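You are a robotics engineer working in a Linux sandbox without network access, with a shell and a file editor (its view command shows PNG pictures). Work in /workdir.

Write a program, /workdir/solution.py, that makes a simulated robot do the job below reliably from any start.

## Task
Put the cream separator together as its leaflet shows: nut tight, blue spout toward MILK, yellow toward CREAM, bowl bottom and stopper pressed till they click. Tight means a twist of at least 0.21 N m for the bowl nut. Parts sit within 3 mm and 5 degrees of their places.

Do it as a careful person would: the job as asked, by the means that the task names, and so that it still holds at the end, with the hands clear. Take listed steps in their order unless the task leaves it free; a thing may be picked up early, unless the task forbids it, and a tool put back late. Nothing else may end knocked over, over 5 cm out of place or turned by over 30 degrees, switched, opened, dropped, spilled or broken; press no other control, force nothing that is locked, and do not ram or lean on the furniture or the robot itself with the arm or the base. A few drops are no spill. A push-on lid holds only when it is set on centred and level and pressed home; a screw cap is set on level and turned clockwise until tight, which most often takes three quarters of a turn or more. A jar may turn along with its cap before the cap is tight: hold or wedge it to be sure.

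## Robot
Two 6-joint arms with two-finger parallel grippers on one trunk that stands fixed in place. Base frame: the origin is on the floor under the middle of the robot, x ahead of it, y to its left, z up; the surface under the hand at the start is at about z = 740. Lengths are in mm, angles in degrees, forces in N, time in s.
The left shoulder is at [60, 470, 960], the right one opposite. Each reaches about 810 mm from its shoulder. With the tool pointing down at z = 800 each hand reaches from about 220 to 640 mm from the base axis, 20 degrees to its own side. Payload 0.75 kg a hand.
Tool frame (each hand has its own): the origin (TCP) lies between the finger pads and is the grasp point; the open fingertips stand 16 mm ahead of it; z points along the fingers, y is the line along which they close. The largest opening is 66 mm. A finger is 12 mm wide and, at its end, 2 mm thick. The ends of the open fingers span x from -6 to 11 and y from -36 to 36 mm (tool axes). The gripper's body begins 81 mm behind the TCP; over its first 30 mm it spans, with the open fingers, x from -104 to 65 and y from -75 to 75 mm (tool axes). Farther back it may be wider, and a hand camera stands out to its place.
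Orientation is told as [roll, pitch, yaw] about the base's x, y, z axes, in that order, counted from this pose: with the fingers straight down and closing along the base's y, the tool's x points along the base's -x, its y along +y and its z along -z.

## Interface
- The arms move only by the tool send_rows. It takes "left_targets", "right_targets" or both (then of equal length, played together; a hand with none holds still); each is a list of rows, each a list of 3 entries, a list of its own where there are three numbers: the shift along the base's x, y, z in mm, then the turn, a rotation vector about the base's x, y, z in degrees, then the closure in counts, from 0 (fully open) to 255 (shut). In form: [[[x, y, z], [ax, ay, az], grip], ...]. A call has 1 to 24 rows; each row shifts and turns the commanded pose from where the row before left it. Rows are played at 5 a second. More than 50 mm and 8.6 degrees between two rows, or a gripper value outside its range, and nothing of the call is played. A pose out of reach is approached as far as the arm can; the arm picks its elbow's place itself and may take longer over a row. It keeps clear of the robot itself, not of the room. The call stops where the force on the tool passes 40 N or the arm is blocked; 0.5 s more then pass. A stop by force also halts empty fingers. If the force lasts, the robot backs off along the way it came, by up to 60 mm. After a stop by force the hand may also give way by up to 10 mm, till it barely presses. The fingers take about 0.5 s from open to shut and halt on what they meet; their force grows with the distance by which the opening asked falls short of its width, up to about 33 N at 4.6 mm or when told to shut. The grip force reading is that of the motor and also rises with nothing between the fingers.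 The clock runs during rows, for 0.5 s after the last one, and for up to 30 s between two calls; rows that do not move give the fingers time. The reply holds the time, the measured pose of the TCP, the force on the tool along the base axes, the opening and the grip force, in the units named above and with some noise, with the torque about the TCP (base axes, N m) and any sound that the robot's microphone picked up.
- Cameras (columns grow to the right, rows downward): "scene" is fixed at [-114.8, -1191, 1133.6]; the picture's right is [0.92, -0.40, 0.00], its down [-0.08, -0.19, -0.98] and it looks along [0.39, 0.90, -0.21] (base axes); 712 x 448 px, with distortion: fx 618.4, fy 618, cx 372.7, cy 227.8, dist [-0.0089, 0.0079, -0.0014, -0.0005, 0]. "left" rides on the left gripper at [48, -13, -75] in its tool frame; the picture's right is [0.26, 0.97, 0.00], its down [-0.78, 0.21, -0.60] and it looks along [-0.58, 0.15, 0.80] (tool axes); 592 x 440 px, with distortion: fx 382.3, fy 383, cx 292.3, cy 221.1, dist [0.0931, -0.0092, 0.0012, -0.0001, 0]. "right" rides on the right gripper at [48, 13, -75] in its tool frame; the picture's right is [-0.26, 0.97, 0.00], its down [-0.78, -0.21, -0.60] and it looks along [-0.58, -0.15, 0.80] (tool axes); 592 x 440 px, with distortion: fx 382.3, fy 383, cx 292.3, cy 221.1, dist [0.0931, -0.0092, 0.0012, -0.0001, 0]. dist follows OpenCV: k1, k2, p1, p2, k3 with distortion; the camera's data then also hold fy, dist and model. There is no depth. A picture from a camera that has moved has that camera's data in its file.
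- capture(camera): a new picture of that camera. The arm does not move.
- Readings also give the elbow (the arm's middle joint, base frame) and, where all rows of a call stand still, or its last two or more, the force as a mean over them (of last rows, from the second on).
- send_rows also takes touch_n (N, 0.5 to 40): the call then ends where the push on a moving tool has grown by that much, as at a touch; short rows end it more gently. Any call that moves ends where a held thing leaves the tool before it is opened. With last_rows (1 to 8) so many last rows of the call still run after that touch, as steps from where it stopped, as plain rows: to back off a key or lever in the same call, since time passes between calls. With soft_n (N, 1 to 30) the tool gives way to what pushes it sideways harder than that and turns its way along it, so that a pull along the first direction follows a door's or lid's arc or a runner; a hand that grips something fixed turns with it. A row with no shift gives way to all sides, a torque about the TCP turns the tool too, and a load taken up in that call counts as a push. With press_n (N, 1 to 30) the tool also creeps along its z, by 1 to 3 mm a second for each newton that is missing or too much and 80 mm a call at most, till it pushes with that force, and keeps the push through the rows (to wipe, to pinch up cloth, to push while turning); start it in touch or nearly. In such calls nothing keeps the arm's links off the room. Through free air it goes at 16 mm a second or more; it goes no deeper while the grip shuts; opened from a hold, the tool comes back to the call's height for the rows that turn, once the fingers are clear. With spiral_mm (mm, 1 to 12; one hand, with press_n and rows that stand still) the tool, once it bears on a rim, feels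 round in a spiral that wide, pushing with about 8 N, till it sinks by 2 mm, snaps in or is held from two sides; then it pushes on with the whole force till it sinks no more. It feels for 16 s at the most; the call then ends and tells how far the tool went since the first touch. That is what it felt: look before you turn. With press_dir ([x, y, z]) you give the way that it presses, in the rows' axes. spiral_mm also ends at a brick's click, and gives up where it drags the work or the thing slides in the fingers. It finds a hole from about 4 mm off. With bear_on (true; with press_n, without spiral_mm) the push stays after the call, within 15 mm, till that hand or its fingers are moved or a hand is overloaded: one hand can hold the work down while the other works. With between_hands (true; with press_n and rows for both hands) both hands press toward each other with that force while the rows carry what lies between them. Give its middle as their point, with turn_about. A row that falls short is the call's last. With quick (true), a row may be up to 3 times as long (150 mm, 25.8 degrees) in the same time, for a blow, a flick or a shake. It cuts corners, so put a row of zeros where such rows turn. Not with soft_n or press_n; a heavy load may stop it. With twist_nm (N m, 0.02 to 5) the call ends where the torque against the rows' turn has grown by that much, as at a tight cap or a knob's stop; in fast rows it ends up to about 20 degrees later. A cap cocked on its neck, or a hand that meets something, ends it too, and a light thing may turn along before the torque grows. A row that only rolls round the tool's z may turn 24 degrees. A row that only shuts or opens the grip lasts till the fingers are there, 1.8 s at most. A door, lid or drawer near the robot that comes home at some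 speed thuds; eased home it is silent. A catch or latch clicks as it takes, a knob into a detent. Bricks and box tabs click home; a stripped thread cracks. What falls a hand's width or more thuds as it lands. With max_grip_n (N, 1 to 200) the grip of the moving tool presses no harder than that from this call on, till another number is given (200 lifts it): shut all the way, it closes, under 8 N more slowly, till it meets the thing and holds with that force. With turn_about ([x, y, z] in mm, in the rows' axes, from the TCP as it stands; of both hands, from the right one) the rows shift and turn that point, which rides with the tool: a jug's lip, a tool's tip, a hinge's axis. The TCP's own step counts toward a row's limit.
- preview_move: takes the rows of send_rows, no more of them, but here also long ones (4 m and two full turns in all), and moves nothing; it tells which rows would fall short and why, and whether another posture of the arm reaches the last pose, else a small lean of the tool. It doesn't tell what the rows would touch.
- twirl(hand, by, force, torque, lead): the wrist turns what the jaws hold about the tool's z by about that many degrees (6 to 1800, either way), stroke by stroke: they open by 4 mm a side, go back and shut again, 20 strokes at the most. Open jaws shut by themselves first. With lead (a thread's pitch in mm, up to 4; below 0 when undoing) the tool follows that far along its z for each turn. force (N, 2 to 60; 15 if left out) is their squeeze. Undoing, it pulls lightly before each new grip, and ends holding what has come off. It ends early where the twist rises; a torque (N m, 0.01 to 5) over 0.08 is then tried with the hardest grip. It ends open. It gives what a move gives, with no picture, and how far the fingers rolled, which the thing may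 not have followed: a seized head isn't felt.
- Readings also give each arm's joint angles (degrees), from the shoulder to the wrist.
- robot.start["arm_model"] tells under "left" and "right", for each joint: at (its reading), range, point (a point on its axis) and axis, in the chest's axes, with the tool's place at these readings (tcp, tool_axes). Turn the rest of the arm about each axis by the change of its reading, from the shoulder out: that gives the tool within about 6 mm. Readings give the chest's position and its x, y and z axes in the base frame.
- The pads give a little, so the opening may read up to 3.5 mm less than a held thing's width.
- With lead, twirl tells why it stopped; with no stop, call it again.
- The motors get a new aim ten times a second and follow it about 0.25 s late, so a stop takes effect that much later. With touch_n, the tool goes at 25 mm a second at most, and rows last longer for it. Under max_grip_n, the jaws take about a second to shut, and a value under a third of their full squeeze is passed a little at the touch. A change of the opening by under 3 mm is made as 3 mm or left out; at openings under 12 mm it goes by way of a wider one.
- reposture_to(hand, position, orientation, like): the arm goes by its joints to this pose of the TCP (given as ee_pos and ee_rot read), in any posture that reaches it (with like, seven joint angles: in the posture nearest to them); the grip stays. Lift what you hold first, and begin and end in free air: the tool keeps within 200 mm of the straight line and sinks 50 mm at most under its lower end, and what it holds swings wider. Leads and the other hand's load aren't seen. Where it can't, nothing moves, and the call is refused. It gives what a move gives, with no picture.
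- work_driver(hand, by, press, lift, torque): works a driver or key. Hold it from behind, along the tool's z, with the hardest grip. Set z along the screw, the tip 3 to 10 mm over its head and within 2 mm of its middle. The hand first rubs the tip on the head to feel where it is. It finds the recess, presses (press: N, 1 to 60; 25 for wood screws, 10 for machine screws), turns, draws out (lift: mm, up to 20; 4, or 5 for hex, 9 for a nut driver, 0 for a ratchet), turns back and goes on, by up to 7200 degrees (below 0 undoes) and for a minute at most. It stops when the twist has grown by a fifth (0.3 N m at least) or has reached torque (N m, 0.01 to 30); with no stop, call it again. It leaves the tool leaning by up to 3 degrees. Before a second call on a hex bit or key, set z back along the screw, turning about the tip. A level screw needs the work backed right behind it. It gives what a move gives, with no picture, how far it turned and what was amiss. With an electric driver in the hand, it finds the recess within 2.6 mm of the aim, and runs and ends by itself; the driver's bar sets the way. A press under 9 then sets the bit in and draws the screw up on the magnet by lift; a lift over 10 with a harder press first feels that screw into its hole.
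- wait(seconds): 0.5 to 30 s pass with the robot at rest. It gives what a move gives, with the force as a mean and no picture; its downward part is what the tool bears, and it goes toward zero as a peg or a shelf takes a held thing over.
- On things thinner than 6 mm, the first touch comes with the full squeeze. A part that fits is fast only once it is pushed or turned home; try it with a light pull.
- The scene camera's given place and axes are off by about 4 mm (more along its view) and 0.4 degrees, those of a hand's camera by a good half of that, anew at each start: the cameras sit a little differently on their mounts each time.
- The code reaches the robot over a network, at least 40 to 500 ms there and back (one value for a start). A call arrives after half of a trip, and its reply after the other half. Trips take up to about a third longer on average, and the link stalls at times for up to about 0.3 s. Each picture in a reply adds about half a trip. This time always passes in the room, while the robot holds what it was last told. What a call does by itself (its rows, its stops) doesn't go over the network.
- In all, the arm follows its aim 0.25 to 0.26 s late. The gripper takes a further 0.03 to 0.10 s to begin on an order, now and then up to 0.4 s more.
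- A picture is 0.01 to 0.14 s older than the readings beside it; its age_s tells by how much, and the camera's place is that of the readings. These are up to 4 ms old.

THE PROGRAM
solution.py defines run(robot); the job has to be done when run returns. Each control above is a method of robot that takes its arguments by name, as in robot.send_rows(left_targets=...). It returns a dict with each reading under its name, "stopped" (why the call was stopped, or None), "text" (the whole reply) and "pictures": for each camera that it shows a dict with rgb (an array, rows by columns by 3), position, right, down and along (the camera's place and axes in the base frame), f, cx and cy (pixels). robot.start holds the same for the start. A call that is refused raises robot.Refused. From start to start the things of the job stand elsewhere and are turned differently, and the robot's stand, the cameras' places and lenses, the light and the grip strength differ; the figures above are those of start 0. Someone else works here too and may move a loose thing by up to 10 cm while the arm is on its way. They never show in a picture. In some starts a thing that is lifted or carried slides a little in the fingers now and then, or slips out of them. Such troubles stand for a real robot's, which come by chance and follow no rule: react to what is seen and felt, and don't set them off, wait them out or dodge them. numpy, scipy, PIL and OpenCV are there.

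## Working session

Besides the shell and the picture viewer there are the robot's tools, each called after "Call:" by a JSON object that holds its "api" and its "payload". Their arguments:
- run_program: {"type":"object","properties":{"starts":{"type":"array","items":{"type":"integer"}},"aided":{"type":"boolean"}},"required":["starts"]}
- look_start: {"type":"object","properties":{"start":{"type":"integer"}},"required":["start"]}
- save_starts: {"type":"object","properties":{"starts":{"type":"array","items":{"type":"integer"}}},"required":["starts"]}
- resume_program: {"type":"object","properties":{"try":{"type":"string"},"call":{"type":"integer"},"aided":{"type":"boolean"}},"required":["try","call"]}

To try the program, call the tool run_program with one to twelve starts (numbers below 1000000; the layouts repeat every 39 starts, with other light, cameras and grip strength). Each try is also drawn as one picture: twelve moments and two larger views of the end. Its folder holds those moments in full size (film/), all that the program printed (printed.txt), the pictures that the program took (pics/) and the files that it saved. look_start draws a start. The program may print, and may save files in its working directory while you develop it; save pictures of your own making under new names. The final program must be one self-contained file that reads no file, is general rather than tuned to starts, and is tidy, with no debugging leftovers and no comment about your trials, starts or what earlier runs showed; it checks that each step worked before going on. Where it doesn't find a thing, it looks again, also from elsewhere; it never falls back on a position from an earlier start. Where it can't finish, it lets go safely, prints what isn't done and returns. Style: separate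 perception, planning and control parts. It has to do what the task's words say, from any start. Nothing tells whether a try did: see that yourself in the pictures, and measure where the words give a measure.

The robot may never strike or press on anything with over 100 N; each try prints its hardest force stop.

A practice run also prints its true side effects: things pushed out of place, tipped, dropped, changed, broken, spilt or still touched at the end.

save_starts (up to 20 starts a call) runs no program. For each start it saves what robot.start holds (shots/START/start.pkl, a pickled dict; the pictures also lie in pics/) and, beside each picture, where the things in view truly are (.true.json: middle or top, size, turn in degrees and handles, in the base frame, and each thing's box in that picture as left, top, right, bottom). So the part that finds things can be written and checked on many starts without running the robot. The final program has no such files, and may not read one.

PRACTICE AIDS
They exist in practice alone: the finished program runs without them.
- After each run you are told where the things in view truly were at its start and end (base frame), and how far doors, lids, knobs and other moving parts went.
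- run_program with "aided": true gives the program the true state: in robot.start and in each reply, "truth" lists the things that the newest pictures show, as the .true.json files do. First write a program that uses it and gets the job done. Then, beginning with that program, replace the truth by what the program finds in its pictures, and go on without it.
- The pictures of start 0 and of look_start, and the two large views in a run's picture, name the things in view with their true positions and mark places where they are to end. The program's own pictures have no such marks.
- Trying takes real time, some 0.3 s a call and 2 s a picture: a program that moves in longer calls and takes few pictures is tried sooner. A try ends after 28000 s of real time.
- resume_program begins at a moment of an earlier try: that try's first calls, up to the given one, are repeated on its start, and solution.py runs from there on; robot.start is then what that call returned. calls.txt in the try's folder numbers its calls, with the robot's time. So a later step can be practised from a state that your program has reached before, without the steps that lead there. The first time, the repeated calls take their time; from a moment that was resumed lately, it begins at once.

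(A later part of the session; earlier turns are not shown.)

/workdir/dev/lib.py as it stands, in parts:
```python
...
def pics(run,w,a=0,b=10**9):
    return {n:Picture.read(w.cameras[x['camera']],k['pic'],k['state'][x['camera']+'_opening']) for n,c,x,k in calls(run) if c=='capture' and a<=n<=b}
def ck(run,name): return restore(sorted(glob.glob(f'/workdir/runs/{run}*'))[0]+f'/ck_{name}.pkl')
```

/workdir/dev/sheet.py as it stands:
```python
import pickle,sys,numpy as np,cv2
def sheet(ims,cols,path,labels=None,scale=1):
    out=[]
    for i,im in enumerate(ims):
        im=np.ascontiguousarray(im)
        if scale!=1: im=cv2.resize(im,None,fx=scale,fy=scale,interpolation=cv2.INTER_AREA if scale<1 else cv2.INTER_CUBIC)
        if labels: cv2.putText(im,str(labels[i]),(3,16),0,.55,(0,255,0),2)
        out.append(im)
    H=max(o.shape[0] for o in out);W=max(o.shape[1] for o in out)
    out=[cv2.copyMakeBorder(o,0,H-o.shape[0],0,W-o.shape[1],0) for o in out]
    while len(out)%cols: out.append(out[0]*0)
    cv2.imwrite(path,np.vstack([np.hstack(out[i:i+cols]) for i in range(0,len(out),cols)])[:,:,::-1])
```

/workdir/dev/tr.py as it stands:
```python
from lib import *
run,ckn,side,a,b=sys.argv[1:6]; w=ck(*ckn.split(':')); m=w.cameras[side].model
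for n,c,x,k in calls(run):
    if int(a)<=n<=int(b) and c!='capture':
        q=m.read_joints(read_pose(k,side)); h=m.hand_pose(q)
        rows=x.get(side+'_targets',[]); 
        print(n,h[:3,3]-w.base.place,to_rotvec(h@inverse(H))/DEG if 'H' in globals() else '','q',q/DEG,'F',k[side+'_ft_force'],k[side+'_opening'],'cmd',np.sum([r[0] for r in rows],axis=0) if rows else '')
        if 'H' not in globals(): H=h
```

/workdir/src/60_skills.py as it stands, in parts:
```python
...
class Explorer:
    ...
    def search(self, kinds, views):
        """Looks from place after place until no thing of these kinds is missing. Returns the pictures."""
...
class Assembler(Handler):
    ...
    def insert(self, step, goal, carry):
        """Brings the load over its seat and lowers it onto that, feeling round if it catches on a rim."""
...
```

Call:
{"api": "run_program", "payload": {"starts": [86,88,89,92,95,103,106,110,111,114,115,116]}}

```text
start 86: the program ran to its end; ended at 1328 s after 875 calls; force stops 0; side effects: none; picture: runs/026_start86/film.png
truly, at the start (base frame, mm): rubber ring middle [311.0, 189.0, 751.0], turned -108.0 degrees; steel disc middle [617.0, -105.0, 751.0], turned 83.0 degrees; steel disc middle [456.0, 192.0, 751.0], turned 175.0 degrees; steel disc middle [433.0, 345.0, 751.0], turned -91.0 degrees; brass top disc middle [523.0, 283.0, 751.0], turned -103.0 degrees; bowl hood middle [583.0, 117.0, 772.0], turned -163.0 degrees; blue milk spout middle [307.0, -198.0, 772.0], turned 89.0 degrees; yellow cream spout middle [481.0, -219.0, 766.0], turned -78.0 degrees; float chamber middle [342.0, -401.0, 759.0], turned -77.0 degrees; orange float middle [607.0, -287.0, 752.0], turned 136.0 degrees; milk can middle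 [568.0, -439.0, 779.0], turned -32.0 degrees; bowl bottom middle [409.0, 52.0, 786.0], turned 106.0 degrees; bowl nut middle [618.0, 327.0, 747.0], turned 143.0 degrees; can stopper middle [613.0, 16.0, 750.0], turned 79.0 degrees; stopper holder middle [310.0, -50.0, 751.0], turned -90.0 degrees; ring rest middle [311.0, 189.0, 744.0], turned -108.0 degrees
truly, at the end (base frame, mm): blue milk spout middle [471.0, -26.0, 830.0], turned -90.0 degrees; yellow cream spout middle [471.0, -74.0, 882.0], turned -91.0 degrees; float chamber middle [471.0, -50.0, 921.0], turned -118.0 degrees; milk can middle [472.0, -50.0, 968.0], turned 9.0 degrees; can stopper middle [472.0, -50.0, 987.0], turned 114.0 degrees; ring rest middle [310.0, 189.0, 744.0], turned -108.0 degrees
float chamber: the part stands askew in its seat
milk can: the part stands askew in its seat
The separator is put together.

start 88: the program ran to its end; ended at 735 s after 397 calls; force stops 0; side effects: none; picture: runs/026_start88/film.png
truly, at the start (base frame, mm): rubber ring middle [303.0, 154.0, 751.0], turned -100.0 degrees; steel disc middle [425.0, 7.0, 751.0], turned 20.0 degrees; steel disc middle [530.0, 33.0, 751.0], turned -14.0 degrees; steel disc middle [278.0, 295.0, 751.0], turned 88.0 degrees; brass top disc middle [413.0, 252.0, 751.0], turned 88.0 degrees; bowl hood middle [539.0, 167.0, 772.0], turned 167.0 degrees; blue milk spout middle [309.0, -274.0, 772.0], turned 101.0 degrees; yellow cream spout middle [496.0, -294.0, 766.0], turned 5.0 degrees; float chamber middle [384.0, -456.0, 759.0], turned 108.0 degrees; orange float middle [556.0, -60.0, 752.0], turned -101.0 degrees; milk can middle [617.0, -451.0, 779.0], turned -12.0 degrees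; bowl bottom middle [283.0, 34.0, 786.0], turned 175.0 degrees; bowl nut middle [341.0, -151.0, 747.0], turned 106.0 degrees; can stopper middle [438.0, -200.0, 750.0], turned 83.0 degrees; ring rest middle [303.0, 154.0, 744.0], turned -100.0 degrees; stopper holder middle [260.0, -100.0, 751.0], turned -90.0 degrees
truly, at the end (base frame, mm): rubber ring middle [422.0, -84.0, 855.0], turned -138.0 degrees; steel disc middle [425.0, 7.0, 751.0], turned 20.0 degrees; steel disc middle [530.0, 33.0, 751.0], turned -14.0 degrees; steel disc middle [278.0, 295.0, 751.0], turned 88.0 degrees; brass top disc middle [413.0, 252.0, 751.0], turned 88.0 degrees; bowl hood middle [539.0, 167.0, 772.0], turned 167.0 degrees; blue milk spout middle [309.0, -274.0, 772.0], turned 101.0 degrees; yellow cream spout middle [478.0, -343.0, 766.0], turned 5.0 degrees; float chamber middle [384.0, -456.0, 759.0], turned 108.0 degrees; milk can middle [617.0, -451.0, 779.0], turned -12.0 degrees; bowl bottom middle [420.0, -100.0, 855.0], turned 155.0 degrees; bowl nut middle [341.0, -151.0, 747.0], turned 106.0 degrees; can stopper middle [438.0, -200.0, 750.0], turned 83.0 degrees
rubber ring: the part doesn't show in its seat
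rubber ring: the part isn't to be seen
rubber ring: the part isn't to be seen
rubber ring: the part isn't to be seen
rubber ring: the part isn't to be seen
rubber ring: the part isn't to be seen
rubber ring: the part isn't to be seen
gave up on the rubber ring
Not done: rubber ring, first steel disc, second steel disc, third steel disc, brass disc, bowl hood, bowl nut, blue spout, yellow spout, float chamber, float, milk can, stopper

start 89: the program ran to its end; ended at 963 s after 723 calls; force stops 0; side effects: none; picture: runs/026_start89/film.png
truly, at the start (base frame, mm): rubber ring middle [287.0, 48.0, 751.0], turned -90.0 degrees; steel disc middle [519.0, -6.0, 751.0], turned -92.0 degrees; steel disc middle [392.0, 49.0, 751.0], turned -88.0 degrees; steel disc middle [332.0, 203.0, 751.0], turned 14.0 degrees; brass top disc middle [639.0, 115.0, 751.0], turned -90.0 degrees; bowl hood middle [464.0, 159.0, 772.0], turned 131.0 degrees; blue milk spout middle [277.0, -376.0, 772.0], turned 86.0 degrees; yellow cream spout middle [425.0, -367.0, 766.0], turned -96.0 degrees; float chamber middle [304.0, -566.0, 759.0], turned -119.0 degrees; orange float middle [534.0, -303.0, 752.0], turned -94.0 degrees; milk can middle [491.0, -555.0, 779.0], turned -98.0 degrees; bowl bottom middle [376.0, -82.0, 786.0], turned -142.0 degrees; bowl nut middle [541.0, -178.0, 747.0], turned -160.0 degrees; can stopper middle [515.0, -123.0, 750.0], turned -84.0 degrees; ring rest middle [287.0, 48.0, 744.0], turned -90.0 degrees; stopper holder middle [260.0, -200.0, 751.0], turned -90.0 degrees
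truly, at the end (base frame, mm): rubber ring middle [420.0, -200.0, 820.0], turned -51.0 degrees; steel disc middle [421.0, -200.0, 849.0], turned -103.0 degrees; steel disc middle [420.0, -199.0, 841.0], turned -102.0 degrees; steel disc middle [421.0, -200.0, 857.0], turned -75.0 degrees; brass top disc middle [420.0, -201.0, 865.0], turned -138.0 degrees; bowl hood middle [421.0, -200.0, 855.0], turned 64.0 degrees; blue milk spout middle [419.0, -176.0, 830.0], turned -88.0 degrees; yellow cream spout middle [419.0, -226.0, 882.0], turned -89.0 degrees; float chamber middle [420.0, -201.0, 921.0], turned -68.0 degrees; milk can middle [421.0, -201.0, 968.0], turned -57.0 degrees; bowl bottom middle [420.0, -200.0, 855.0], turned -160.0 degrees; bowl nut middle [420.0, -200.0, 894.0], turned -135.0 degrees; can stopper middle [421.0, -201.0, 987.0], turned -147.0 degrees; stopper holder middle [260.0, -200.0, 751.0], turned -90.0 degrees
The separator is put together.

start 92: the program ran to its end; ended at 1031 s after 778 calls; force stops 0; side effects: none; picture: runs/026_start92/film.png
truly, at the start (base frame, mm): rubber ring middle [335.0, 160.0, 751.0], turned -123.0 degrees; steel disc middle [472.0, 82.0, 751.0], turned 11.0 degrees; steel disc middle [591.0, -22.0, 751.0], turned 136.0 degrees; steel disc middle [330.0, 290.0, 751.0], turned -171.0 degrees; brass top disc middle [653.0, 257.0, 751.0], turned -56.0 degrees; bowl hood middle [596.0, 90.0, 772.0], turned 78.0 degrees; blue milk spout middle [335.0, -285.0, 772.0], turned 97.0 degrees; yellow cream spout middle [516.0, -260.0, 766.0], turned -92.0 degrees; float chamber middle [467.0, -492.0, 759.0], turned 38.0 degrees; orange float middle [605.0, -123.0, 752.0], turned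 15.0 degrees; milk can middle [668.0, -410.0, 779.0], turned -176.0 degrees; bowl bottom middle [479.0, 201.0, 786.0], turned -173.0 degrees; bowl nut middle [387.0, -145.0, 747.0], turned -128.0 degrees; can stopper middle [366.0, 27.0, 750.0], turned 153.0 degrees; ring rest middle [335.0, 160.0, 744.0], turned -123.0 degrees; stopper holder middle [310.0, -100.0, 751.0], turned -90.0 degrees
truly, at the end (base frame, mm): blue milk spout middle [470.0, -77.0, 830.0], turned -90.0 degrees; yellow cream spout middle [471.0, -125.0, 882.0], turned -89.0 degrees; float chamber middle [471.0, -102.0, 921.0], turned 78.0 degrees; milk can middle [471.0, -102.0, 968.0], turned -135.0 degrees; can stopper middle [471.0, -102.0, 987.0], turned 120.0 degrees; ring rest middle [335.0, 160.0, 744.0], turned -123.0 degrees
float chamber: the part stands askew in its seat
float: the part stands askew in its seat
The separator is put together.

start 95: the program ran to its end; ended at 979 s after 755 calls; force stops 0; side effects: none; picture: runs/026_start95/film.png
truly, at the start (base frame, mm): rubber ring middle [360.0, 76.0, 751.0], turned -92.0 degrees; steel disc middle [484.0, -101.0, 751.0], turned -132.0 degrees; steel disc middle [475.0, 49.0, 751.0], turned -83.0 degrees; steel disc middle [342.0, 193.0, 751.0], turned 119.0 degrees; brass top disc middle [593.0, 190.0, 751.0], turned 160.0 degrees; bowl hood middle [589.0, 57.0, 772.0], turned 70.0 degrees; blue milk spout middle [339.0, -404.0, 772.0], turned 94.0 degrees; yellow cream spout middle [549.0, -314.0, 766.0], turned -90.0 degrees; float chamber middle [457.0, -583.0, 759.0], turned -128.0 degrees; orange float middle [539.0, -444.0, 752.0], turned 58.0 degrees; milk can middle [689.0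, -565.0, 779.0], turned 175.0 degrees; bowl bottom middle [324.0, -50.0, 786.0], turned -82.0 degrees; bowl nut middle [496.0, 124.0, 747.0], turned -70.0 degrees; can stopper middle [595.0, -130.0, 750.0], turned -52.0 degrees; ring rest middle [360.0, 76.0, 744.0], turned -92.0 degrees; stopper holder middle [310.0, -200.0, 751.0], turned -90.0 degrees
truly, at the end (base frame, mm): blue milk spout middle [469.0, -176.0, 830.0], turned -89.0 degrees; yellow cream spout middle [469.0, -224.0, 882.0], turned -90.0 degrees; float chamber middle [468.0, -200.0, 921.0], turned -77.0 degrees; orange float middle [469.0, -199.0, 927.0], turned 99.0 degrees; milk can middle [468.0, -200.0, 968.0], turned -145.0 degrees; bowl bottom middle [470.0, -200.0, 855.0], turned -101.0 degrees; bowl nut middle [470.0, -200.0, 894.0], turned -99.0 degrees; can stopper middle [468.0, -200.0, 987.0], turned -146.0 degrees; stopper holder middle [310.0, -200.0, 751.0], turned -90.0 degrees
brass disc: the part isn't where it was
float chamber: the part stands askew in its seat
milk can: the part stands askew in its seat
The separator is put together.

start 103: the program ran to its end; ended at 970 s after 727 calls; force stops 0; side effects: none; picture: runs/026_start103/film.png
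truly, at the start (base frame, mm): rubber ring middle [338.0, 104.0, 751.0], turned -73.0 degrees; steel disc middle [445.0, -24.0, 751.0], turned 20.0 degrees; steel disc middle [500.0, 117.0, 751.0], turned -95.0 degrees; steel disc middle [476.0, 225.0, 751.0], turned 131.0 degrees; brass top disc middle [653.0, 147.0, 751.0], turned -22.0 degrees; bowl hood middle [573.0, 3.0, 772.0], turned -67.0 degrees; blue milk spout middle [341.0, -316.0, 772.0], turned 90.0 degrees; yellow cream spout middle [506.0, -317.0, 766.0], turned -106.0 degrees; float chamber middle [390.0, -513.0, 759.0], turned 147.0 degrees; orange float middle [609.0, -167.0, 752.0], turned 120.0 degrees; milk can middle [718.0, -466.0, 779.0], turned -20.0 degrees; bowl bottom middle [303.0, -21.0, 786.0], turned -89.0 degrees; bowl nut middle [626.0, -94.0, 747.0], turned 111.0 degrees; can stopper middle [537.0, -133.0, 754.0], turned 97.0 degrees; ring rest middle [338.0, 104.0, 744.0], turned -73.0 degrees; stopper holder middle [310.0, -150.0, 751.0], turned -90.0 degrees
truly, at the end (base frame, mm): rubber ring middle [470.0, -150.0, 820.0], turned -144.0 degrees; steel disc middle [470.0, -150.0, 841.0], turned 10.0 degrees; steel disc middle [470.0, -150.0, 849.0], turned -135.0 degrees; steel disc middle [470.0, -150.0, 857.0], turned 82.0 degrees; brass top disc middle [469.0, -150.0, 865.0], turned -92.0 degrees; blue milk spout middle [469.0, -126.0, 830.0], turned -90.0 degrees; yellow cream spout middle [470.0, -175.0, 882.0], turned -89.0 degrees; milk can middle [470.0, -149.0, 968.0], turned -28.0 degrees; bowl bottom middle [470.0, -150.0, 855.0], turned -111.0 degrees; can stopper middle [537.0, -133.0, 754.0], turned 97.0 degrees
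yellow spout: the part stands askew in its seat
float: the part stands askew in its seat
stopper: no arm can bring the part to its place
stopper: no arm can bring the part to its place
stopper: no arm can bring the part to its place
stopper: no arm can bring the part to its place
stopper: no arm can bring the part to its place
stopper: no arm can bring the part to its place
stopper: no arm can bring the part to its place
gave up on the stopper
Not done: stopper

start 106: the program ran to its end; ended at 979 s after 748 calls; force stops 0; side effects: none; picture: runs/026_start106/film.png
truly, at the start (base frame, mm): rubber ring middle [249.0, 172.0, 751.0], turned -87.0 degrees; steel disc middle [378.0, -7.0, 751.0], turned -172.0 degrees; steel disc middle [412.0, 188.0, 751.0], turned -75.0 degrees; steel disc middle [256.0, 295.0, 751.0], turned 129.0 degrees; brass top disc middle [598.0, 279.0, 751.0], turned 98.0 degrees; bowl hood middle [521.0, 121.0, 772.0], turned 110.0 degrees; blue milk spout middle [280.0, -239.0, 772.0], turned 77.0 degrees; yellow cream spout middle [426.0, -298.0, 766.0], turned -90.0 degrees; float chamber middle [318.0, -461.0, 759.0], turned 165.0 degrees; orange float middle [524.0, -44.0, 752.0], turned -22.0 degrees; milk can middle [633.0, -443.0, 779.0], turned -103.0 degrees; bowl bottom middle [260.0, 45.0, 786.0], turned -102.0 degrees; bowl nut middle [665.0, 187.0, 747.0], turned -161.0 degrees; can stopper middle [394.0, 94.0, 750.0], turned 143.0 degrees; stopper holder middle [260.0, -100.0, 751.0], turned -90.0 degrees; ring rest middle [249.0, 172.0, 744.0], turned -87.0 degrees
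truly, at the end (base frame, mm): blue milk spout middle [421.0, -76.0, 830.0], turned -90.0 degrees; yellow cream spout middle [420.0, -125.0, 882.0], turned -90.0 degrees; float chamber middle [420.0, -99.0, 921.0], turned -155.0 degrees; milk can middle [420.0, -99.0, 968.0], turned -63.0 degrees; can stopper middle [420.0, -99.0, 987.0], turned 110.0 degrees; ring rest middle [250.0, 172.0, 744.0], turned -87.0 degrees
second steel disc: the right arm: stopped in row 1 (right hand): the held thing left the tool; the commanded pose is now the measured one
The separator is put together.

start 110: the program ran to its end; ended at 1262 s after 890 calls; force stops 0; side effects: none; picture: runs/026_start110/film.png
truly, at the start (base frame, mm): rubber ring middle [343.0, 172.0, 751.0], turned -109.0 degrees; steel disc middle [570.0, -60.0, 751.0], turned -140.0 degrees; steel disc middle [454.0, 104.0, 751.0], turned 78.0 degrees; steel disc middle [474.0, 234.0, 751.0], turned -56.0 degrees; brass top disc middle [648.0, 212.0, 751.0], turned 106.0 degrees; bowl hood middle [576.0, 67.0, 772.0], turned 103.0 degrees; blue milk spout middle [340.0, -284.0, 772.0], turned 90.0 degrees; yellow cream spout middle [489.0, -266.0, 766.0], turned -96.0 degrees; float chamber middle [392.0, -505.0, 759.0], turned -119.0 degrees; orange float middle [605.0, -218.0, 752.0], turned 52.0 degrees; milk can middle [722.0, -433.0, 779.0], turned -112.0 degrees; bowl bottom middle [326.0, 12.0, 786.0], turned -78.0 degrees; bowl nut middle [466.0, 19.0, 747.0], turned 118.0 degrees; can stopper middle [379.0, -163.0, 750.0], turned -172.0 degrees; stopper holder middle [310.0, -100.0, 751.0], turned -90.0 degrees; ring rest middle [343.0, 172.0, 744.0], turned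 -109.0 degrees
truly, at the end (base frame, mm): rubber ring middle [470.0, -100.0, 820.0], turned -139.0 degrees; bowl hood middle [471.0, -100.0, 854.0], turned 72.0 degrees; blue milk spout middle [471.0, -75.0, 830.0], turned -92.0 degrees; yellow cream spout middle [471.0, -124.0, 882.0], turned -90.0 degrees; float chamber middle [471.0, -100.0, 921.0], turned -68.0 degrees; milk can middle [471.0, -101.0, 968.0], turned -28.0 degrees; bowl bottom middle [470.0, -100.0, 855.0], turned -88.0 degrees; bowl nut middle [470.0, -100.0, 894.0], turned 103.0 degrees; can stopper middle [471.0, -101.0, 987.0], turned -111.0 degrees; ring rest middle [342.0, 173.0, 744.0], turned -109.0 degrees
first steel disc: the right arm: stopped in row 4 (right hand): the held thing left the tool; the commanded pose is now the measured one
second steel disc: the right arm: stopped in row 5 (right hand): the held thing left the tool; the commanded pose is now the measured one
float: the part stands askew in its seat
milk can: the part stands askew in its seat
The separator is put together.

start 111: the program ran to its end; ended at 1164 s after 951 calls; force stops 0; side effects: none; picture: runs/026_start111/film.png
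truly, at the start (base frame, mm): rubber ring middle [309.0, 94.0, 751.0], turned -95.0 degrees; steel disc middle [522.0, 90.0, 751.0], turned 129.0 degrees; steel disc middle [398.0, 217.0, 751.0], turned 6.0 degrees; steel disc middle [257.0, 234.0, 751.0], turned -165.0 degrees; brass top disc middle [601.0, 227.0, 751.0], turned -154.0 degrees; bowl hood middle [561.0, -193.0, 772.0], turned 97.0 degrees; blue milk spout middle [268.0, -356.0, 772.0], turned 89.0 degrees; yellow cream spout middle [408.0, -364.0, 766.0], turned -86.0 degrees; float chamber middle [390.0, -537.0, 759.0], turned -152.0 degrees; orange float middle [554.0, -306.0, 752.0], turned -15.0 degrees; milk can middle [586.0, -471.0, 779.0], turned -96.0 degrees; bowl bottom middle [359.0, -41.0, 786.0], turned -63.0 degrees; bowl nut middle [467.0, -84.0, 747.0], turned -136.0 degrees; can stopper middle [242.0, -226.0, 750.0], turned -56.0 degrees; ring rest middle [309.0, 94.0, 744.0], turned -95.0 degrees; stopper holder middle [260.0, -150.0, 751.0], turned -90.0 degrees
truly, at the end (base frame, mm): brass top disc middle [420.0, -150.0, 865.0], turned -33.0 degrees; blue milk spout middle [420.0, -126.0, 830.0], turned -91.0 degrees; yellow cream spout middle [419.0, -173.0, 882.0], turned -91.0 degrees; float chamber middle [420.0, -148.0, 921.0], turned -102.0 degrees; milk can middle [421.0, -149.0, 968.0], turned -45.0 degrees; bowl nut middle [420.0, -150.0, 894.0], turned -99.0 degrees; can stopper middle [421.0, -149.0, 987.0], turned -124.0 degrees
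bowl nut: the nut doesn't show on its thread
The separator is put together.

start 114: the program ran to its end; ended at 1132 s after 834 calls; force stops 0; side effects: none; picture: runs/026_start114/film.png
truly, at the start (base frame, mm): rubber ring middle [262.0, 162.0, 751.0], turned -103.0 degrees; steel disc middle [412.0, -19.0, 751.0], turned 142.0 degrees; steel disc middle [404.0, 115.0, 751.0], turned -97.0 degrees; steel disc middle [378.0, 231.0, 751.0], turned 25.0 degrees; brass top disc middle [496.0, 169.0, 751.0], turned 93.0 degrees; bowl hood middle [544.0, 3.0, 772.0], turned -96.0 degrees; blue milk spout middle [283.0, -292.0, 772.0], turned 97.0 degrees; yellow cream spout middle [472.0, -310.0, 766.0], turned -76.0 degrees; float chamber middle [302.0, -473.0, 759.0], turned 120.0 degrees; orange float middle [519.0, -91.0, 752.0], turned 95.0 degrees; milk can middle [524.0, -494.0, 779.0], turned -87.0 degrees; bowl bottom middle [291.0, 10.0, 786.0], turned -94.0 degrees; bowl nut middle [543.0, -153.0, 747.0], turned 34.0 degrees; can stopper middle [300.0, -103.0, 751.0], turned 173.0 degrees; ring rest middle [262.0, 162.0, 744.0], turned -103.0 degrees; stopper holder middle [260.0, -150.0, 751.0], turned -90.0 degrees
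truly, at the end (base frame, mm): blue milk spout middle [419.0, -126.0, 830.0], turned -90.0 degrees; yellow cream spout middle [419.0, -174.0, 882.0], turned -90.0 degrees; float chamber middle [419.0, -150.0, 921.0], turned 159.0 degrees; milk can middle [420.0, -150.0, 968.0], turned -47.0 degrees; can stopper middle [420.0, -150.0, 987.0], turned 95.0 degrees; ring rest middle [263.0, 162.0, 744.0], turned -102.0 degrees
float chamber: the part stands askew in its seat
float: the part stands askew in its seat
float: the part stands askew in its seat
milk can: the part isn't where it was
milk can: the part stands askew in its seat
milk can: the part stands askew in its seat
The separator is put together.

start 115: the program ran to its end; ended at 947 s after 717 calls; force stops 0; side effects: none; picture: runs/026_start115/film.png
truly, at the start (base frame, mm): rubber ring middle [334.0, 126.0, 751.0], turned -107.0 degrees; steel disc middle [462.0, 55.0, 751.0], turned 162.0 degrees; steel disc middle [581.0, -182.0, 751.0], turned -141.0 degrees; steel disc middle [362.0, 247.0, 751.0], turned -171.0 degrees; brass top disc middle [459.0, 167.0, 751.0], turned -167.0 degrees; bowl hood middle [598.0, 134.0, 772.0], turned 124.0 degrees; blue milk spout middle [340.0, -270.0, 772.0], turned 91.0 degrees; yellow cream spout middle [545.0, -311.0, 766.0], turned -176.0 degrees; float chamber middle [358.0, -522.0, 759.0], turned -66.0 degrees; orange float middle [562.0, -87.0, 752.0], turned -145.0 degrees; milk can middle [583.0, -477.0, 779.0], turned 105.0 degrees; bowl bottom middle [332.0, -10.0, 786.0], turned -94.0 degrees; bowl nut middle [447.0, -41.0, 747.0], turned 93.0 degrees; can stopper middle [475.0, -431.0, 751.0], turned 0.0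 degrees; stopper holder middle [310.0, -150.0, 751.0], turned -90.0 degrees; ring rest middle [334.0, 126.0, 744.0], turned -107.0 degrees
truly, at the end (base frame, mm): rubber ring middle [469.0, -150.0, 820.0], turned -157.0 degrees; steel disc middle [470.0, -150.0, 849.0], turned 132.0 degrees; steel disc middle [470.0, -151.0, 841.0], turned -131.0 degrees; steel disc middle [471.0, -150.0, 857.0], turned 147.0 degrees; brass top disc middle [470.0, -150.0, 865.0], turned 152.0 degrees; bowl hood middle [470.0, -150.0, 854.0], turned 73.0 degrees; blue milk spout middle [471.0, -126.0, 830.0], turned -91.0 degrees; yellow cream spout middle [470.0, -175.0, 882.0], turned -90.0 degrees; milk can middle [469.0, -150.0, 968.0], turned 145.0 degrees; bowl bottom middle [470.0, -150.0, 855.0], turned -114.0 degrees; bowl nut middle [470.0, -150.0, 894.0], turned 93.0 degrees; can stopper middle [469.0, -150.0, 987.0], turned -154.0 degrees
The separator is put together.

start 116: the program ran to its end; ended at 1021 s after 752 calls; force stops 1, the hardest at 40 N; side effects: none; picture: runs/026_start116/film.png
truly, at the start (base frame, mm): rubber ring middle [267.0, 207.0, 751.0], turned -116.0 degrees; steel disc middle [506.0, 4.0, 751.0], turned -154.0 degrees; steel disc middle [384.0, 175.0, 751.0], turned 97.0 degrees; steel disc middle [453.0, 311.0, 751.0], turned -5.0 degrees; brass top disc middle [602.0, 251.0, 751.0], turned -33.0 degrees; bowl hood middle [534.0, 133.0, 772.0], turned -161.0 degrees; blue milk spout middle [295.0, -213.0, 772.0], turned 97.0 degrees; yellow cream spout middle [493.0, -232.0, 766.0], turned -95.0 degrees; float chamber middle [313.0, -393.0, 759.0], turned 15.0 degrees; orange float middle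 [660.0, -368.0, 752.0], turned -28.0 degrees; milk can middle [501.0, -403.0, 779.0], turned -95.0 degrees; bowl bottom middle [314.0, 50.0, 786.0], turned -98.0 degrees; bowl nut middle [349.0, -91.0, 747.0], turned -26.0 degrees; can stopper middle [290.0, -66.0, 750.0], turned 129.0 degrees; ring rest middle [267.0, 207.0, 744.0], turned -116.0 degrees; stopper holder middle [260.0, -50.0, 751.0], turned -90.0 degrees
truly, at the end (base frame, mm): bowl hood middle [420.0, -49.0, 854.0], turned 178.0 degrees; blue milk spout middle [421.0, -25.0, 830.0], turned -93.0 degrees; yellow cream spout middle [421.0, -74.0, 882.0], turned -90.0 degrees; float chamber middle [421.0, -48.0, 921.0], turned 95.0 degrees; orange float middle [420.0, -50.0, 927.0], turned -18.0 degrees; milk can middle [421.0, -48.0, 968.0], turned -56.0 degrees; bowl bottom middle [420.0, -50.0, 855.0], turned -108.0 degrees; bowl nut middle [420.0, -50.0, 894.0], turned 43.0 degrees; can stopper middle [421.0, -48.0, 987.0], turned -140.0 degrees; ring rest middle [268.0, 206.0, 744.0], turned -115.0 degrees
rubber ring: the left arm: stopped in row 9 (left hand): the held thing left the tool; the commanded pose is now the measured one
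second steel disc: the left arm: stopped in row 1 (left hand): the force on the tool passed its limit at 40 N (the readings are from after the stop); the commanded pose is now the measured one
float: the part stands askew in its seat
milk can: the part stands askew in its seat
milk can: the part stands askew in its seat
The separator is put together.
```

```bash
cd /workdir
awk '/==== rubber ring/,/==== first/' runs/026_start88/notes.txt | cut -c1-170 | head -40
```

```text
[84] ==== rubber ring 
[84] plan direct=4.13 relay=0.05 side=right tilt=20.00
[84] move kind=ring start=[307.06 149.7  749.14] to=[290.87 -10.56 740.  ] side=left cost=0.03
[87] before grip there=True fresh=True s=0.77 share=0.48 off=[-0.04  0.06  0.1   0.18 -0.04 -0.  ] votes=0.00
[90] before grip there=True fresh=True s=0.67 share=0.36 off=[-0.29  0.06  0.32 -0.07 -0.17  0.  ] votes=0.00
[94] at grip miss=[ 0.28  0.15 -0.93  0.01  0.03  0.22]
[95] closed miss=[ 0.71  0.05 -0.63 -0.06 -0.03  0.33] opening=3.00 width=5.10 f=[ 1.1 -1.7 -0.3]
[97] held scores=[0.71 0.68] moved=[-0.12  1.51  0.18 -0.48 -0.2   0.  ]
[99] held scores=[0.75 0.72] moved=[ 0.05 -0.03 -0.04  0.01 -0.14  0.  ]
[102] in miss=[-0.1  -0.39  0.68 -0.    0.14  0.09] f=[-2.6  5.8  3.9]
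[109] plan direct=0.02 relay=False side=right tilt=0.00
[112] before grip there=True fresh=True s=0.91 share=0.52 off=[-0.43 -0.38  0.25 -0.27 -0.02  0.  ] votes=0.00
[115] before grip there=True fresh=True s=0.87 share=0.36 off=[ 0.13  0.35  0.25 -0.15  0.15  0.  ] votes=0.00
[120] at grip miss=[-0.6   0.24 -1.16 -0.    0.13 -0.02]
[121] closed miss=[-0.73  1.21 -0.68  0.26  0.23  0.18] opening=3.60 width=5.10 f=[2.3 4.3 0.3]
[123] held scores=[0.72 0.7 ] moved=[ 0.42  3.07 -0.48  0.58  0.57  0.  ]
[125] held scores=[0.71 0.68] moved=[-0.   -0.03  0.01  0.02 -0.06 -0.  ]
[126] down z=168.00 miss=[-0.13  0.59  2.33  0.07 -0.06 -0.2 ] f=[-0.8 -0.1  1.8]
[127] down z=141.00 miss=[ 1.08  0.33  0.17  0.14 -0.14 -0.16] f=[0.2 0.8 1.4]
[128] down z=119.00 miss=[ 0.24 -0.14  0.31  0.15 -0.14 -0.04] f=[1.5 0.9 1.3]
[129] down z=97.00 miss=[ 0.67 -0.01 -0.3   0.02 -0.11 -0.01] f=[-0.5 -0.1  1.1]
[130] held scores=[0.51 0.48] moved=[ 0.14  0.07  0.01  0.28 -1.2   0.  ]
[134] entry miss=[ 0.06 -0.52 -0.27  0.    0.09  0.18] f=[ 3.6  3.8 -0.4]
[142] near support=0.69 share=0.28 off=[ 1.23 -0.18 -0.05 -0.   -0.07  0.  ]
[142] near support=0.76 share=0.38 off=[-0.04 -0.33  5.91  5.87 -1.39  0.  ]
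[142] seated off=[-0.04 -0.33  5.91  5.88 -1.4  -0.  ]
[145] near support=0.52 share=0.52 off=[ 0.49 -0.73 -0.14  0.02  0.05 -0.  ]
[145] near support=0.57 share=0.83 off=[-0.25 -0.31  7.04  2.23 -0.25  0.  ]
[145] seated off=[-0.25 -0.31  7.04  2.23 -0.25 -0.  ]
[150] poked z=85.27 miss=[ 0.14  3.75 -5.25  0.77 -0.51 -0.04] f=[0.9 1.9 4.7]
[155] near support=0.38 share=0.32 off=[ 2.24 -1.54 -0.38  0.05 -0.    0.  ]
[155] near support=0.36 share=0.39 off=[ 1.97 -1.75  2.21 -2.08  1.82  0.  ]
[155] seated off=None
[158] near support=0.41 share=0.56 off=[ 0.52  1.26 -0.26  0.01  0.02 -0.  ]
[158] near support=0.36 share=0.68 off=[ 0.47  1.2   2.01  1.72  0.6  -0.  ]
[158] seated off=None
[160] near support=0.30 share=0.53 off=[ 0.71  0.84  0.18  0.08 -0.06  0.  ]
[160] near support=0.37 share=0.53 off=[ 2.95  0.89 -0.33  1.86  0.16 -0.  ]
[160] seated off=None
[160] TROUBLE why=the part doesn't show in its seat
```

```bash
cd /workdir; grep -B12 -A6 "passed its limit" runs/026_start116/notes.txt | cut -c1-190 | head -24; echo; grep -E "room|move|====" runs/026_start103/notes.txt | cut -c1-120 | head -40
```

```text
[188] in miss=[-0.42  0.05  9.21  0.2   0.38  0.03] f=[-1.7  2.4  3.1]
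[189] in miss=[-0.07  0.14  2.88  0.29 -0.01 -0.11] f=[-2.   3.1  2.4]
[190] in miss=[ 0.18 -0.33  0.18 -0.07 -0.19 -0.09] f=[-2.5  4.4  6.7]
[197] near support=0.54 share=0.68 off=[ 0.67 -0.84  0.48 -0.11 -0.14  0.  ]
[197] near support=0.54 share=0.70 off=[ 0.53 -0.71  0.92 -0.37 -0.28  0.  ]
[197] seated off=[ 0.67 -0.84  0.48 -0.11 -0.14 -0.  ]
[197] checkpoint step3 call=197 t=421.16
[197] ==== second steel disc 
[197] plan direct=2.27 relay=False side=left tilt=20.00
[199] before grip there=True fresh=True s=0.65 share=0.88 off=[ 0.06 -0.03  0.13  0.16  0.22 -0.  ] votes=0.00
[202] before grip there=True fresh=True s=0.63 share=0.91 off=[ 0.09  0.16  0.21  0.21  0.04 -0.  ] votes=0.00
[205] at grip miss=[ 0.76 -0.19 -0.14 -0.31 -0.13  0.22]
[206] reply stopped=stopped in row 1 (left hand): the force on the tool passed its limit at 40 N (the readings are from after the stop); the commanded pose is now the measured one
[206] TROUBLE why=the left arm: stopped in row 1 (left hand): the force on the tool passed its limit at 40 N (the readings are from after the stop); the commanded pose is now the measured on
[209] held scores=[0.66 0.63] moved=[ 0.43  0.51 -0.53  0.15  0.18 -0.  ]
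[211] held scores=[0.67 0.64] moved=[ 0.   -0.01 -0.02 -0.01 -0.   -0.  ]
[214] in miss=[ 2.77  0.13  0.54  0.09 -0.28  0.19] f=[0.6 0.6 4.8]
[221] plan direct=2.19 relay=False side=left tilt=20.00
[223] before grip there=True fresh=True s=0.67 share=0.88 off=[-0.1   0.14  0.07  0.18  0.1  -0.  ] votes=0.00
[226] before grip there=True fresh=True s=0.64 share=0.91 off=[ 0.09 -0.03  0.07  0.2   0.1  -0.  ] votes=0.00

[24] ==== bowl bottom 
[24] room kind=hood now=5.49 then=5.49
[24] room kind=nut now=5.26 then=5.26
[24] room kind=float now=2.30 then=2.30
[24] move kind=float start=[ 614.41 -170.28  740.  ] to=[ 549.53 -484.78  740.  ] side=right cost=2.30
[38] held scores=[0.53 0.5 ] moved=[-0.13  1.14  0.1   0.67 -1.24  0.  ]
[40] held scores=[0.47 0.42] moved=[ 0.17 -0.04  0.02 -0.06 -0.6   0.  ]
[52] room kind=stopper now=inf then=inf
[64] held scores=[0.75 0.72] moved=[-0.27 -0.17  0.53  0.11  0.03 -0.  ]
[66] held scores=[0.68 0.65] moved=[ 0.01  0.    0.01  0.   -0.01  0.  ]
[68] held scores=[0.68 0.65] moved=[ 0.01  0.   -0.    0.   -0.    0.  ]
[90] ==== rubber ring 
[90] room kind=hood now=5.53 then=5.53
[90] room kind=nut now=5.29 then=5.29
[90] room kind=stopper now=inf then=inf
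[101] held scores=[0.91 0.88] moved=[ 0.35 -1.52 -0.18 -0.07 -0.02 -0.  ]
[103] held scores=[0.77 0.74] moved=[ 0.03  0.03 -0.03 -0.01  0.05 -0.  ]
[108] held scores=[0.76 0.73] moved=[-0.01  0.03  0.02  0.17  0.02  0.  ]
[117] ==== first steel disc 
[117] room kind=hood now=5.54 then=5.54
[117] room kind=nut now=5.30 then=5.30
[117] room kind=stopper now=inf then=inf
[130] held scores=[0.82 0.79] moved=[ 1.43  0.67  0.28  0.25 -0.21  0.  ]
[132] held scores=[0.75 0.72] moved=[ 0.    0.01 -0.01 -0.04  0.02 -0.  ]
[135] held scores=[0.77 0.74] moved=[-0.   -0.    0.02 -0.   -0.    0.  ]
[151] ==== second steel disc 
[151] room kind=hood now=5.55 then=5.55
[151] room kind=nut now=5.31 then=5.31
[151] room kind=stopper now=inf then=inf
[151] move kind=disc start=[507.93 114.5  740.  ] to=[339.53 -34.78 740.  ] side=left cost=0.80
[163] held scores=[0.58 0.55] moved=[ 0.07 -0.47  0.19 -0.05  0.09  0.  ]
[165] held scores=[0.69 0.66] moved=[ 0.    0.01  0.05 -0.03 -0.11  0.  ]
[189] held scores=[0.71 0.68] moved=[ 0.35 -0.79  0.52 -0.08 -0.01 -0.  ]
[191] held scores=[0.72 0.69] moved=[-0.01 -0.01  0.06  0.04  0.02  0.  ]
[194] held scores=[0.7  0.67] moved=[-0.   -0.01  0.   -0.02 -0.01 -0.  ]
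[207] ==== third steel disc 
[207] room kind=hood now=5.55 then=5.55
[207] room kind=nut now=5.31 then=5.31
[207] room kind=stopper now=inf then=inf
[207] move kind=disc start=[483.81 222.66 740.  ] to=[339.53 -34.78 740.  ] side=left cost=0.67
```

```bash
cd /workdir; export OMP_NUM_THREADS=1; python - <<'E'
import sys; sys.path.insert(0,'dev')
from lib import *
w=ck('026_start88','step1'); P=pics('026_start88',w,129,161); ims=[];lab=[]
for n,p in P.items():
    ims.append(p.rgb.astype(np.uint8)[::-1,::-1]); lab.append(str(n))
sheet(ims[:6],3,'pics/a.png',lab[:6],1)
E
cd dev; python tr.py 026_start88 026_start88:step1 right 133 154 | cut -c1-200
```

```text
133 [ 24.45 -33.46  91.7 ]  q [41.17 39.71 70.76  0.29 70.61  3.87] F [4.6, 3.3, -1.7] 3.6 cmd [-0.73 -2.67 10.01]
134 [ 24.24 -32.95  92.37] [ 0.36  0.02 -0.  ] q [41.11 39.53 70.96  0.59 70.38  3.71] F [3.6, 3.8, -0.4] 3.6 cmd [-0.84  0.95  1.08]
135 [ 24.35 -32.79  89.36] [ 0.56 -0.09 -0.4 ] q [41.07 39.64 71.37  0.69 69.65  4.03] F [0.4, 0.5, 1.9] 3.6 cmd [ -3.73   0.   -19.2 ]
136 [ 23.28 -33.43  89.48] [ 0.38  0.15 -0.4 ] q [41.09 39.61 71.4   0.72 69.94  4.04] F [-0.2, 0.9, 0.3] 3.6 cmd [ 3.53  0.58 10.21]
137 [ 23.6  -33.21  89.47] [ 0.44  0.07 -0.4 ] q [41.08 39.61 71.4   0.71 69.85  4.04] F [0.6, 0.6, 0.2] 13.6 cmd [0. 0. 0.]
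138 [ 22.79 -33.7   96.81] [ 0.08  0.55 -0.42] q [41.08 39.32 70.44  0.75 71.68  4.05] F [0.3, 0.4, -1.7] 13.6 cmd [ 1.1   0.98 16.76]
139 [ 24.1  -32.87 111.43] [ 0.55 -0.09 -0.42] q [41.09 37.97 69.93  0.68 72.75  4.08] F [0.7, 1.3, -0.9] 13.6 cmd [ 0.13  0.14 13.92]
140 [ 24.25 -32.56 133.8 ] [ 0.55 -0.09 -0.35] q [41.1  36.65 67.86  0.67 76.15  4.04] F [0.9, -0.1, -2.3] 13.6 cmd [ 0.13 -1.11 23.16]
141 [ 24.92 -32.29 138.41] [ 0.42  0.07 -0.36] q [41.07 36.71 66.85  0.68 77.3   4.02] F [-1.0, -0.3, -1.5] 25.6 cmd [0. 0. 0.]
143 [-48.21  12.78 153.53] [ -6.21   0.08 -35.9 ] q [51.05 36.17 65.16 -0.53 85.03 49.85] F [-2.9, -2.7, 0.0] 25.6 cmd [-74.98  46.85   3.7 ]
144 [-47.37  14.54 153.11] [ -5.98   0.06 -36.12] q [51.07 36.43 64.76 -0.45 84.95 50.07] F [-3.1, -3.1, -0.4] 65.6 cmd [0. 0. 0.]
146 [-47.17  14.63 153.11] [ -5.98   0.05 -36.02] q [51.06 36.48 64.68 -0.46 84.98 49.97] F [-0.1, -0.9, 1.0] 0.0 cmd [0. 0. 0.]
147 [  4.75  42.11 124.7 ] [  0.81  -1.5  -46.67] q [48.23 44.76 54.85  0.72 79.65 57.51] F [-4.1, -3.9, -0.3] 0.0 cmd [ 53.54  25.24 -26.8 ]
148 [  4.5   40.8  103.43] [  0.54  -1.67 -46.84] q [48.26 45.78 57.1   0.47 76.59 57.75] F [0.1, 1.8, 1.4] 0.0 cmd [ -2.08  -3.09 -26.49]
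149 [ 4.28 40.62 93.64] [  0.64  -1.64 -46.83] q [48.24 46.23 58.17  0.53 74.98 57.7 ] F [0.9, 0.5, 0.8] 0.0 cmd [-0.93  1.1  -8.87]
150 [ 4.53 44.81 85.3 ] [  1.51  -1.75 -46.73] q [48.45 46.82 58.71  0.71 73.01 57.74] F [0.9, 1.9, 4.7] 0.0 cmd [  0.19   0.19 -13.15]
151 [ 3.98 45.23 85.01] [  1.47  -1.55 -46.73] q [48.45 46.92 58.58  0.89 73.15 57.7 ] F [0.2, -0.1, 0.4] 0.0 cmd [ 1.43  6.11 15.63]
152 [ 3.61 40.91 99.25] [  0.47  -1.36 -46.74] q [48.23 46.05 57.4   0.73 76.17 57.56] F [-0.1, 0.5, -1.1] 0.0 cmd [ 2.18 -3.34 25.08]
153 [  4.37  41.21 125.73] [  0.36  -1.39 -46.77] q [48.22 44.92 54.36  0.67 80.43 57.61] F [0.8, 1.2, -1.5] 0.0 cmd [-0.27 -1.03 26.34]
154 [  6.8   41.9  129.88] [  1.03  -1.97 -46.67] q [48.21 44.51 54.32  0.34 80.09 57.55] F [4.3, 5.4, -0.9] 26.0 cmd [0. 0. 0.]
```

View /workdir/pics/a.png

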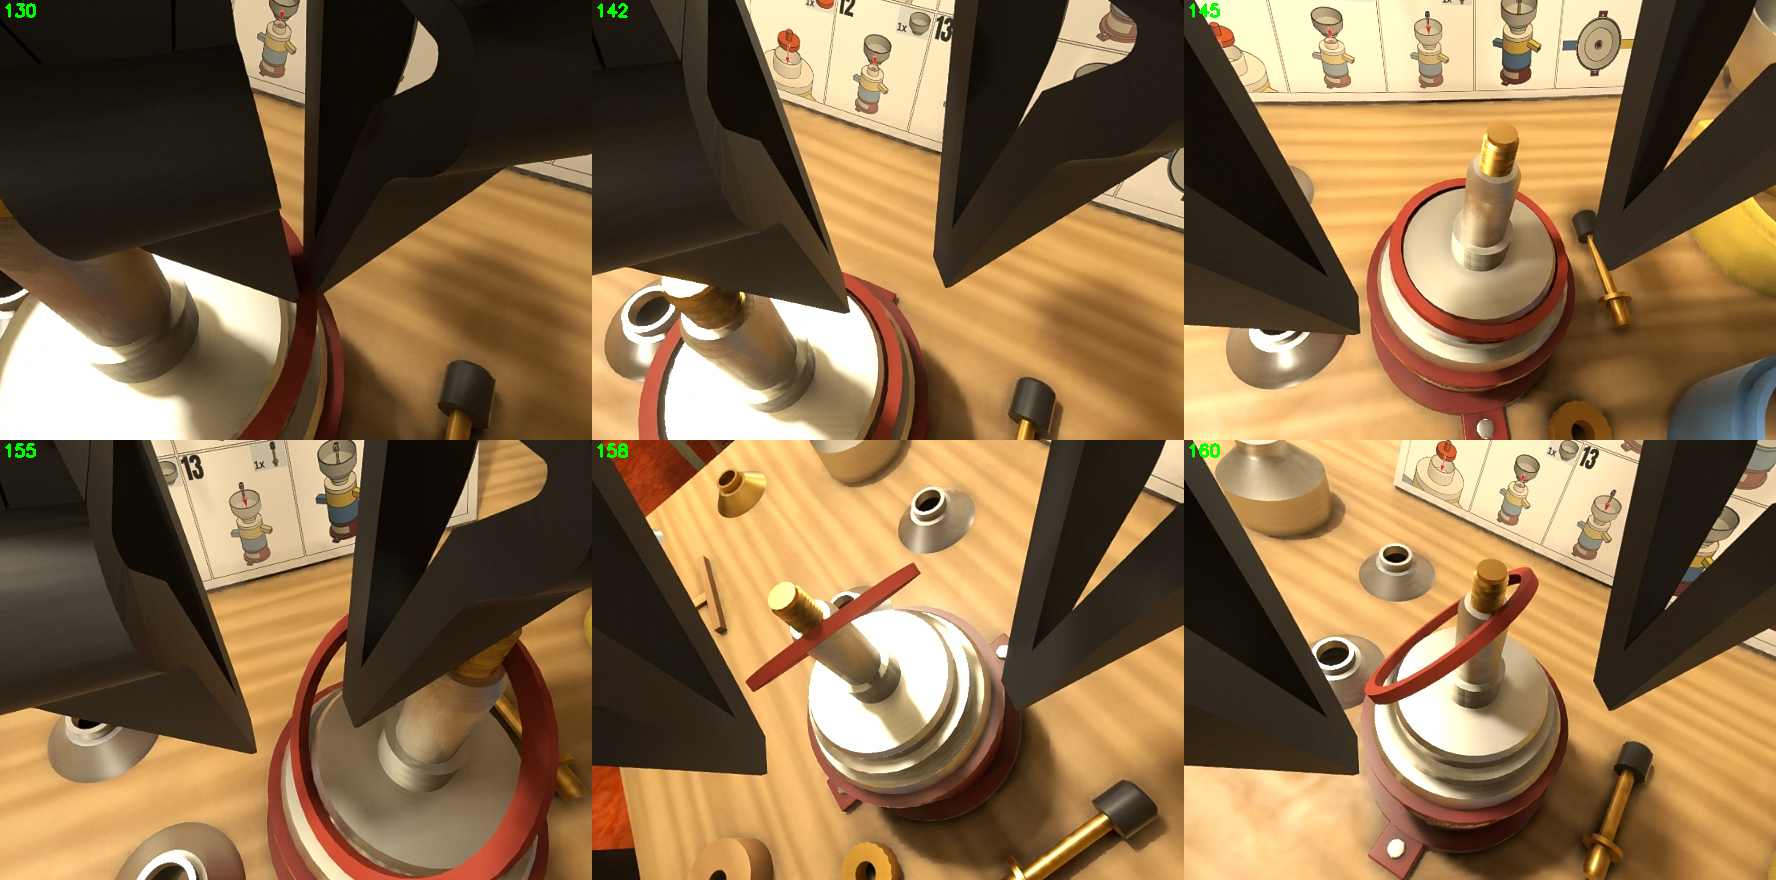

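```bash
cd /workdir/dev; export OMP_NUM_THREADS=1; python tr.py 026_start116 026_start116:step3 left 203 208 | cut -c1-200; cd ..; cat > dev/t35.py <<'E'
import glob,re,sys,collections,numpy as np
R=collections.defaultdict(list)
for d in sorted(glob.glob(f'/workdir/runs/{sys.argv[1]}*')):
    for l in open(d+'/notes.txt'):
        m=re.search(r'closed miss=\[(.*?)\] opening=(\S+) width=(\S+) f=\[(.*?)\]',l)
        if m: R[m.group(3)].append([float(m.group(2)),np.linalg.norm(np.array(m.group(4).split(),float)),float(m.group(1).split()[2])])
np.set_printoptions(precision=1,suppress=True)
for k,v in R.items():
    v=np.array(v); print(k,len(v),'open',np.percentile(v[:,0],[0,10,50,90,100]),'F',np.percentile(v[:,1],[50,90,100]),'z',np.percentile(v[:,2],[0,10,50,90,100]))
E
python dev/t35.py 026; for s in 86 92 114 116; do echo "-- $s"; awk '/==== blue/,/==== stopper/' runs/026_start$s/notes.txt | grep -E "====|misfit" | sed -E 's/.*==== /\n/; s/.*share=([0-9.]+) off=\[ *([-0-9.]+) +([-0-9.]+) +([-0-9.]+).*/(\2,\3,\4)/' | tr '\n' ' '; echo; done
```

```text
203 [ 33.26 363.99  27.49]  q [-14.47  26.45 113.77 -30.23  31.98  83.14] F [-2.7, 2.0, 1.4] 47.9 cmd [  1.91  -4.26 -11.03]
204 [ 34.37 361.97  20.66] [0.01 0.   0.11] q [-14.74  27.64 113.44 -30.9   31.11  83.59] F [-2.4, 1.2, 0.1] 47.9 cmd [ 0.88 -2.36 -6.76]
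205 [ 35.44 359.89  15.99] [-0.48 -0.07  0.19] q [-14.77  28.53 113.25 -32.49  30.53  85.01] F [-2.0, 0.4, 1.6] 47.9 cmd [ 0.48 -1.75 -4.64]
206 [ 36.9  358.76  16.7 ] [-0.64 -0.22  0.42] q [-14.84  28.55 113.05 -32.68  30.46  84.87] F [0.2, 0.0, 3.2] 25.8 cmd [0. 0. 0.]
207 [ 36.9  358.76  16.7 ] [-0.64 -0.22  0.42] q [-14.84  28.55 113.05 -32.68  30.46  84.87] F [0.8, 0.6, 3.8] 25.8 cmd [0. 0. 0.]
208 [ 34.92 359.13  38.57] [-0.62  0.21  0.24] q [-14.79  25.28 112.99 -29.65  33.76  81.43] F [1.4, 0.4, -2.9] 25.8 cmd [ 3.01 -0.63 30.96]
11.80 21 open [10.4 10.4 10.6 10.8 10.8] F [3.5 7.3 8.7] z [-1.8 -1.6 -0.5  0.9  1.4]
19.80 12 open [19.1 19.1 19.2 19.3 19.3] F [4.3 5.9 8.7] z [-3.  -1.3 -0.2  0.3  1.2]
5.10 18 open [2.9 2.9 3.5 4.1 4.3] F [4.5 6.7 7.8] z [-1.4 -0.9 -0.4  0.6  1.1]
27 76 open [25.  25.2 25.6 25.8 25.9] F [4.5 6.1 7.7] z [-0.9 -0.6  0.2  1.2  2.8]
31.60 17 open [30.4 30.4 30.7 31.1 31.2] F [3.5 6.5 7.5] z [-0.8 -0.6  0.1  1.3  2. ]
36 16 open [35.2 35.2 35.5 36.2 36.5] F [4.4 6.1 7.8] z [-1.2 -0.6  0.8  1.8  2.2]
3.80 23 open [3.1 3.2 3.4 3.5 3.6] F [5.1 8.1 9.6] z [-1.1 -0.9 -0.5  0.2  1.3]
55.20 12 open [55.  55.  55.5 56.  56.2] F [4.2 7.6 8.5] z [-1.  -0.9 -0.4  0.9  2.2]
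2.50 2 open [1.7 1.8 2.  2.3 2.4] F [6.6 7.  7.1] z [-1.1 -0.8 -0.   0.8  1. ]
22 12 open [21.  21.  21.4 21.6 21.8] F [3.1 4.2 5.5] z [-1.1 -1.1 -0.2  0.4  1.6]
18.40 14 open [18.3 18.4 18.6 18.8 18.8] F [3.9 5.4 7.4] z [-0.8 -0.6 -0.1  0.7  1.1]
8 2 open [6.4 6.4 6.6 6.7 6.7] F [1.8 2.2 2.3] z [-0.4 -0.4 -0.2 -0.1 -0. ]
-- 86
 blue spout  (0.92,-0.42,0.59)  yellow spout  (-0.11,0.2,0.13)  float chamber  (2.63,1.11,0.01) (1.24,-0.19,-0.12)  float  (1.61,-0.35,0.34)  milk can  (1.89,0.78,0.23) (1.96,0.81,0.24)  stopper  
-- 92
 blue spout  (0.03,-0.66,0.07)  yellow spout  (1.03,0.4,0.03)  float chamber  (1.15,-1.81,-0.04) (1.14,-1.67,-0.16)  float  (-0.75,-1.96,0.28) (-0.75,-1.76,0.29)  milk can  (0.37,-0.41,0.14)  stopper  
-- 114
 blue spout  (-0.89,-0.19,0.23)  yellow spout  (-0.91,0.69,0.14)  float chamber  (-0.9,2.08,0.08) (-0.91,1.98,-0.05)  float  (-0.06,2.92,0.38) (-0.8,2.36,0.37) (-0.77,2.37,0.38)  milk can  (0.76,2.35,-0.39) (-1.7,2.44,-0.19) (-0.17,1.68,-0.19)  stopper  
-- 116
 blue spout  (-0.06,0.58,-0.26)  yellow spout  (1.55,0.21,-0.03)  float chamber  (1.06,1.54,-0.28)  float  (1.81,3.52,0.02) (0.26,-0.15,0.22)  milk can  (1.47,1.53,0.03) (1.7,1.93,-0.2) (1.58,1.87,-0.28)  stopper  
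```

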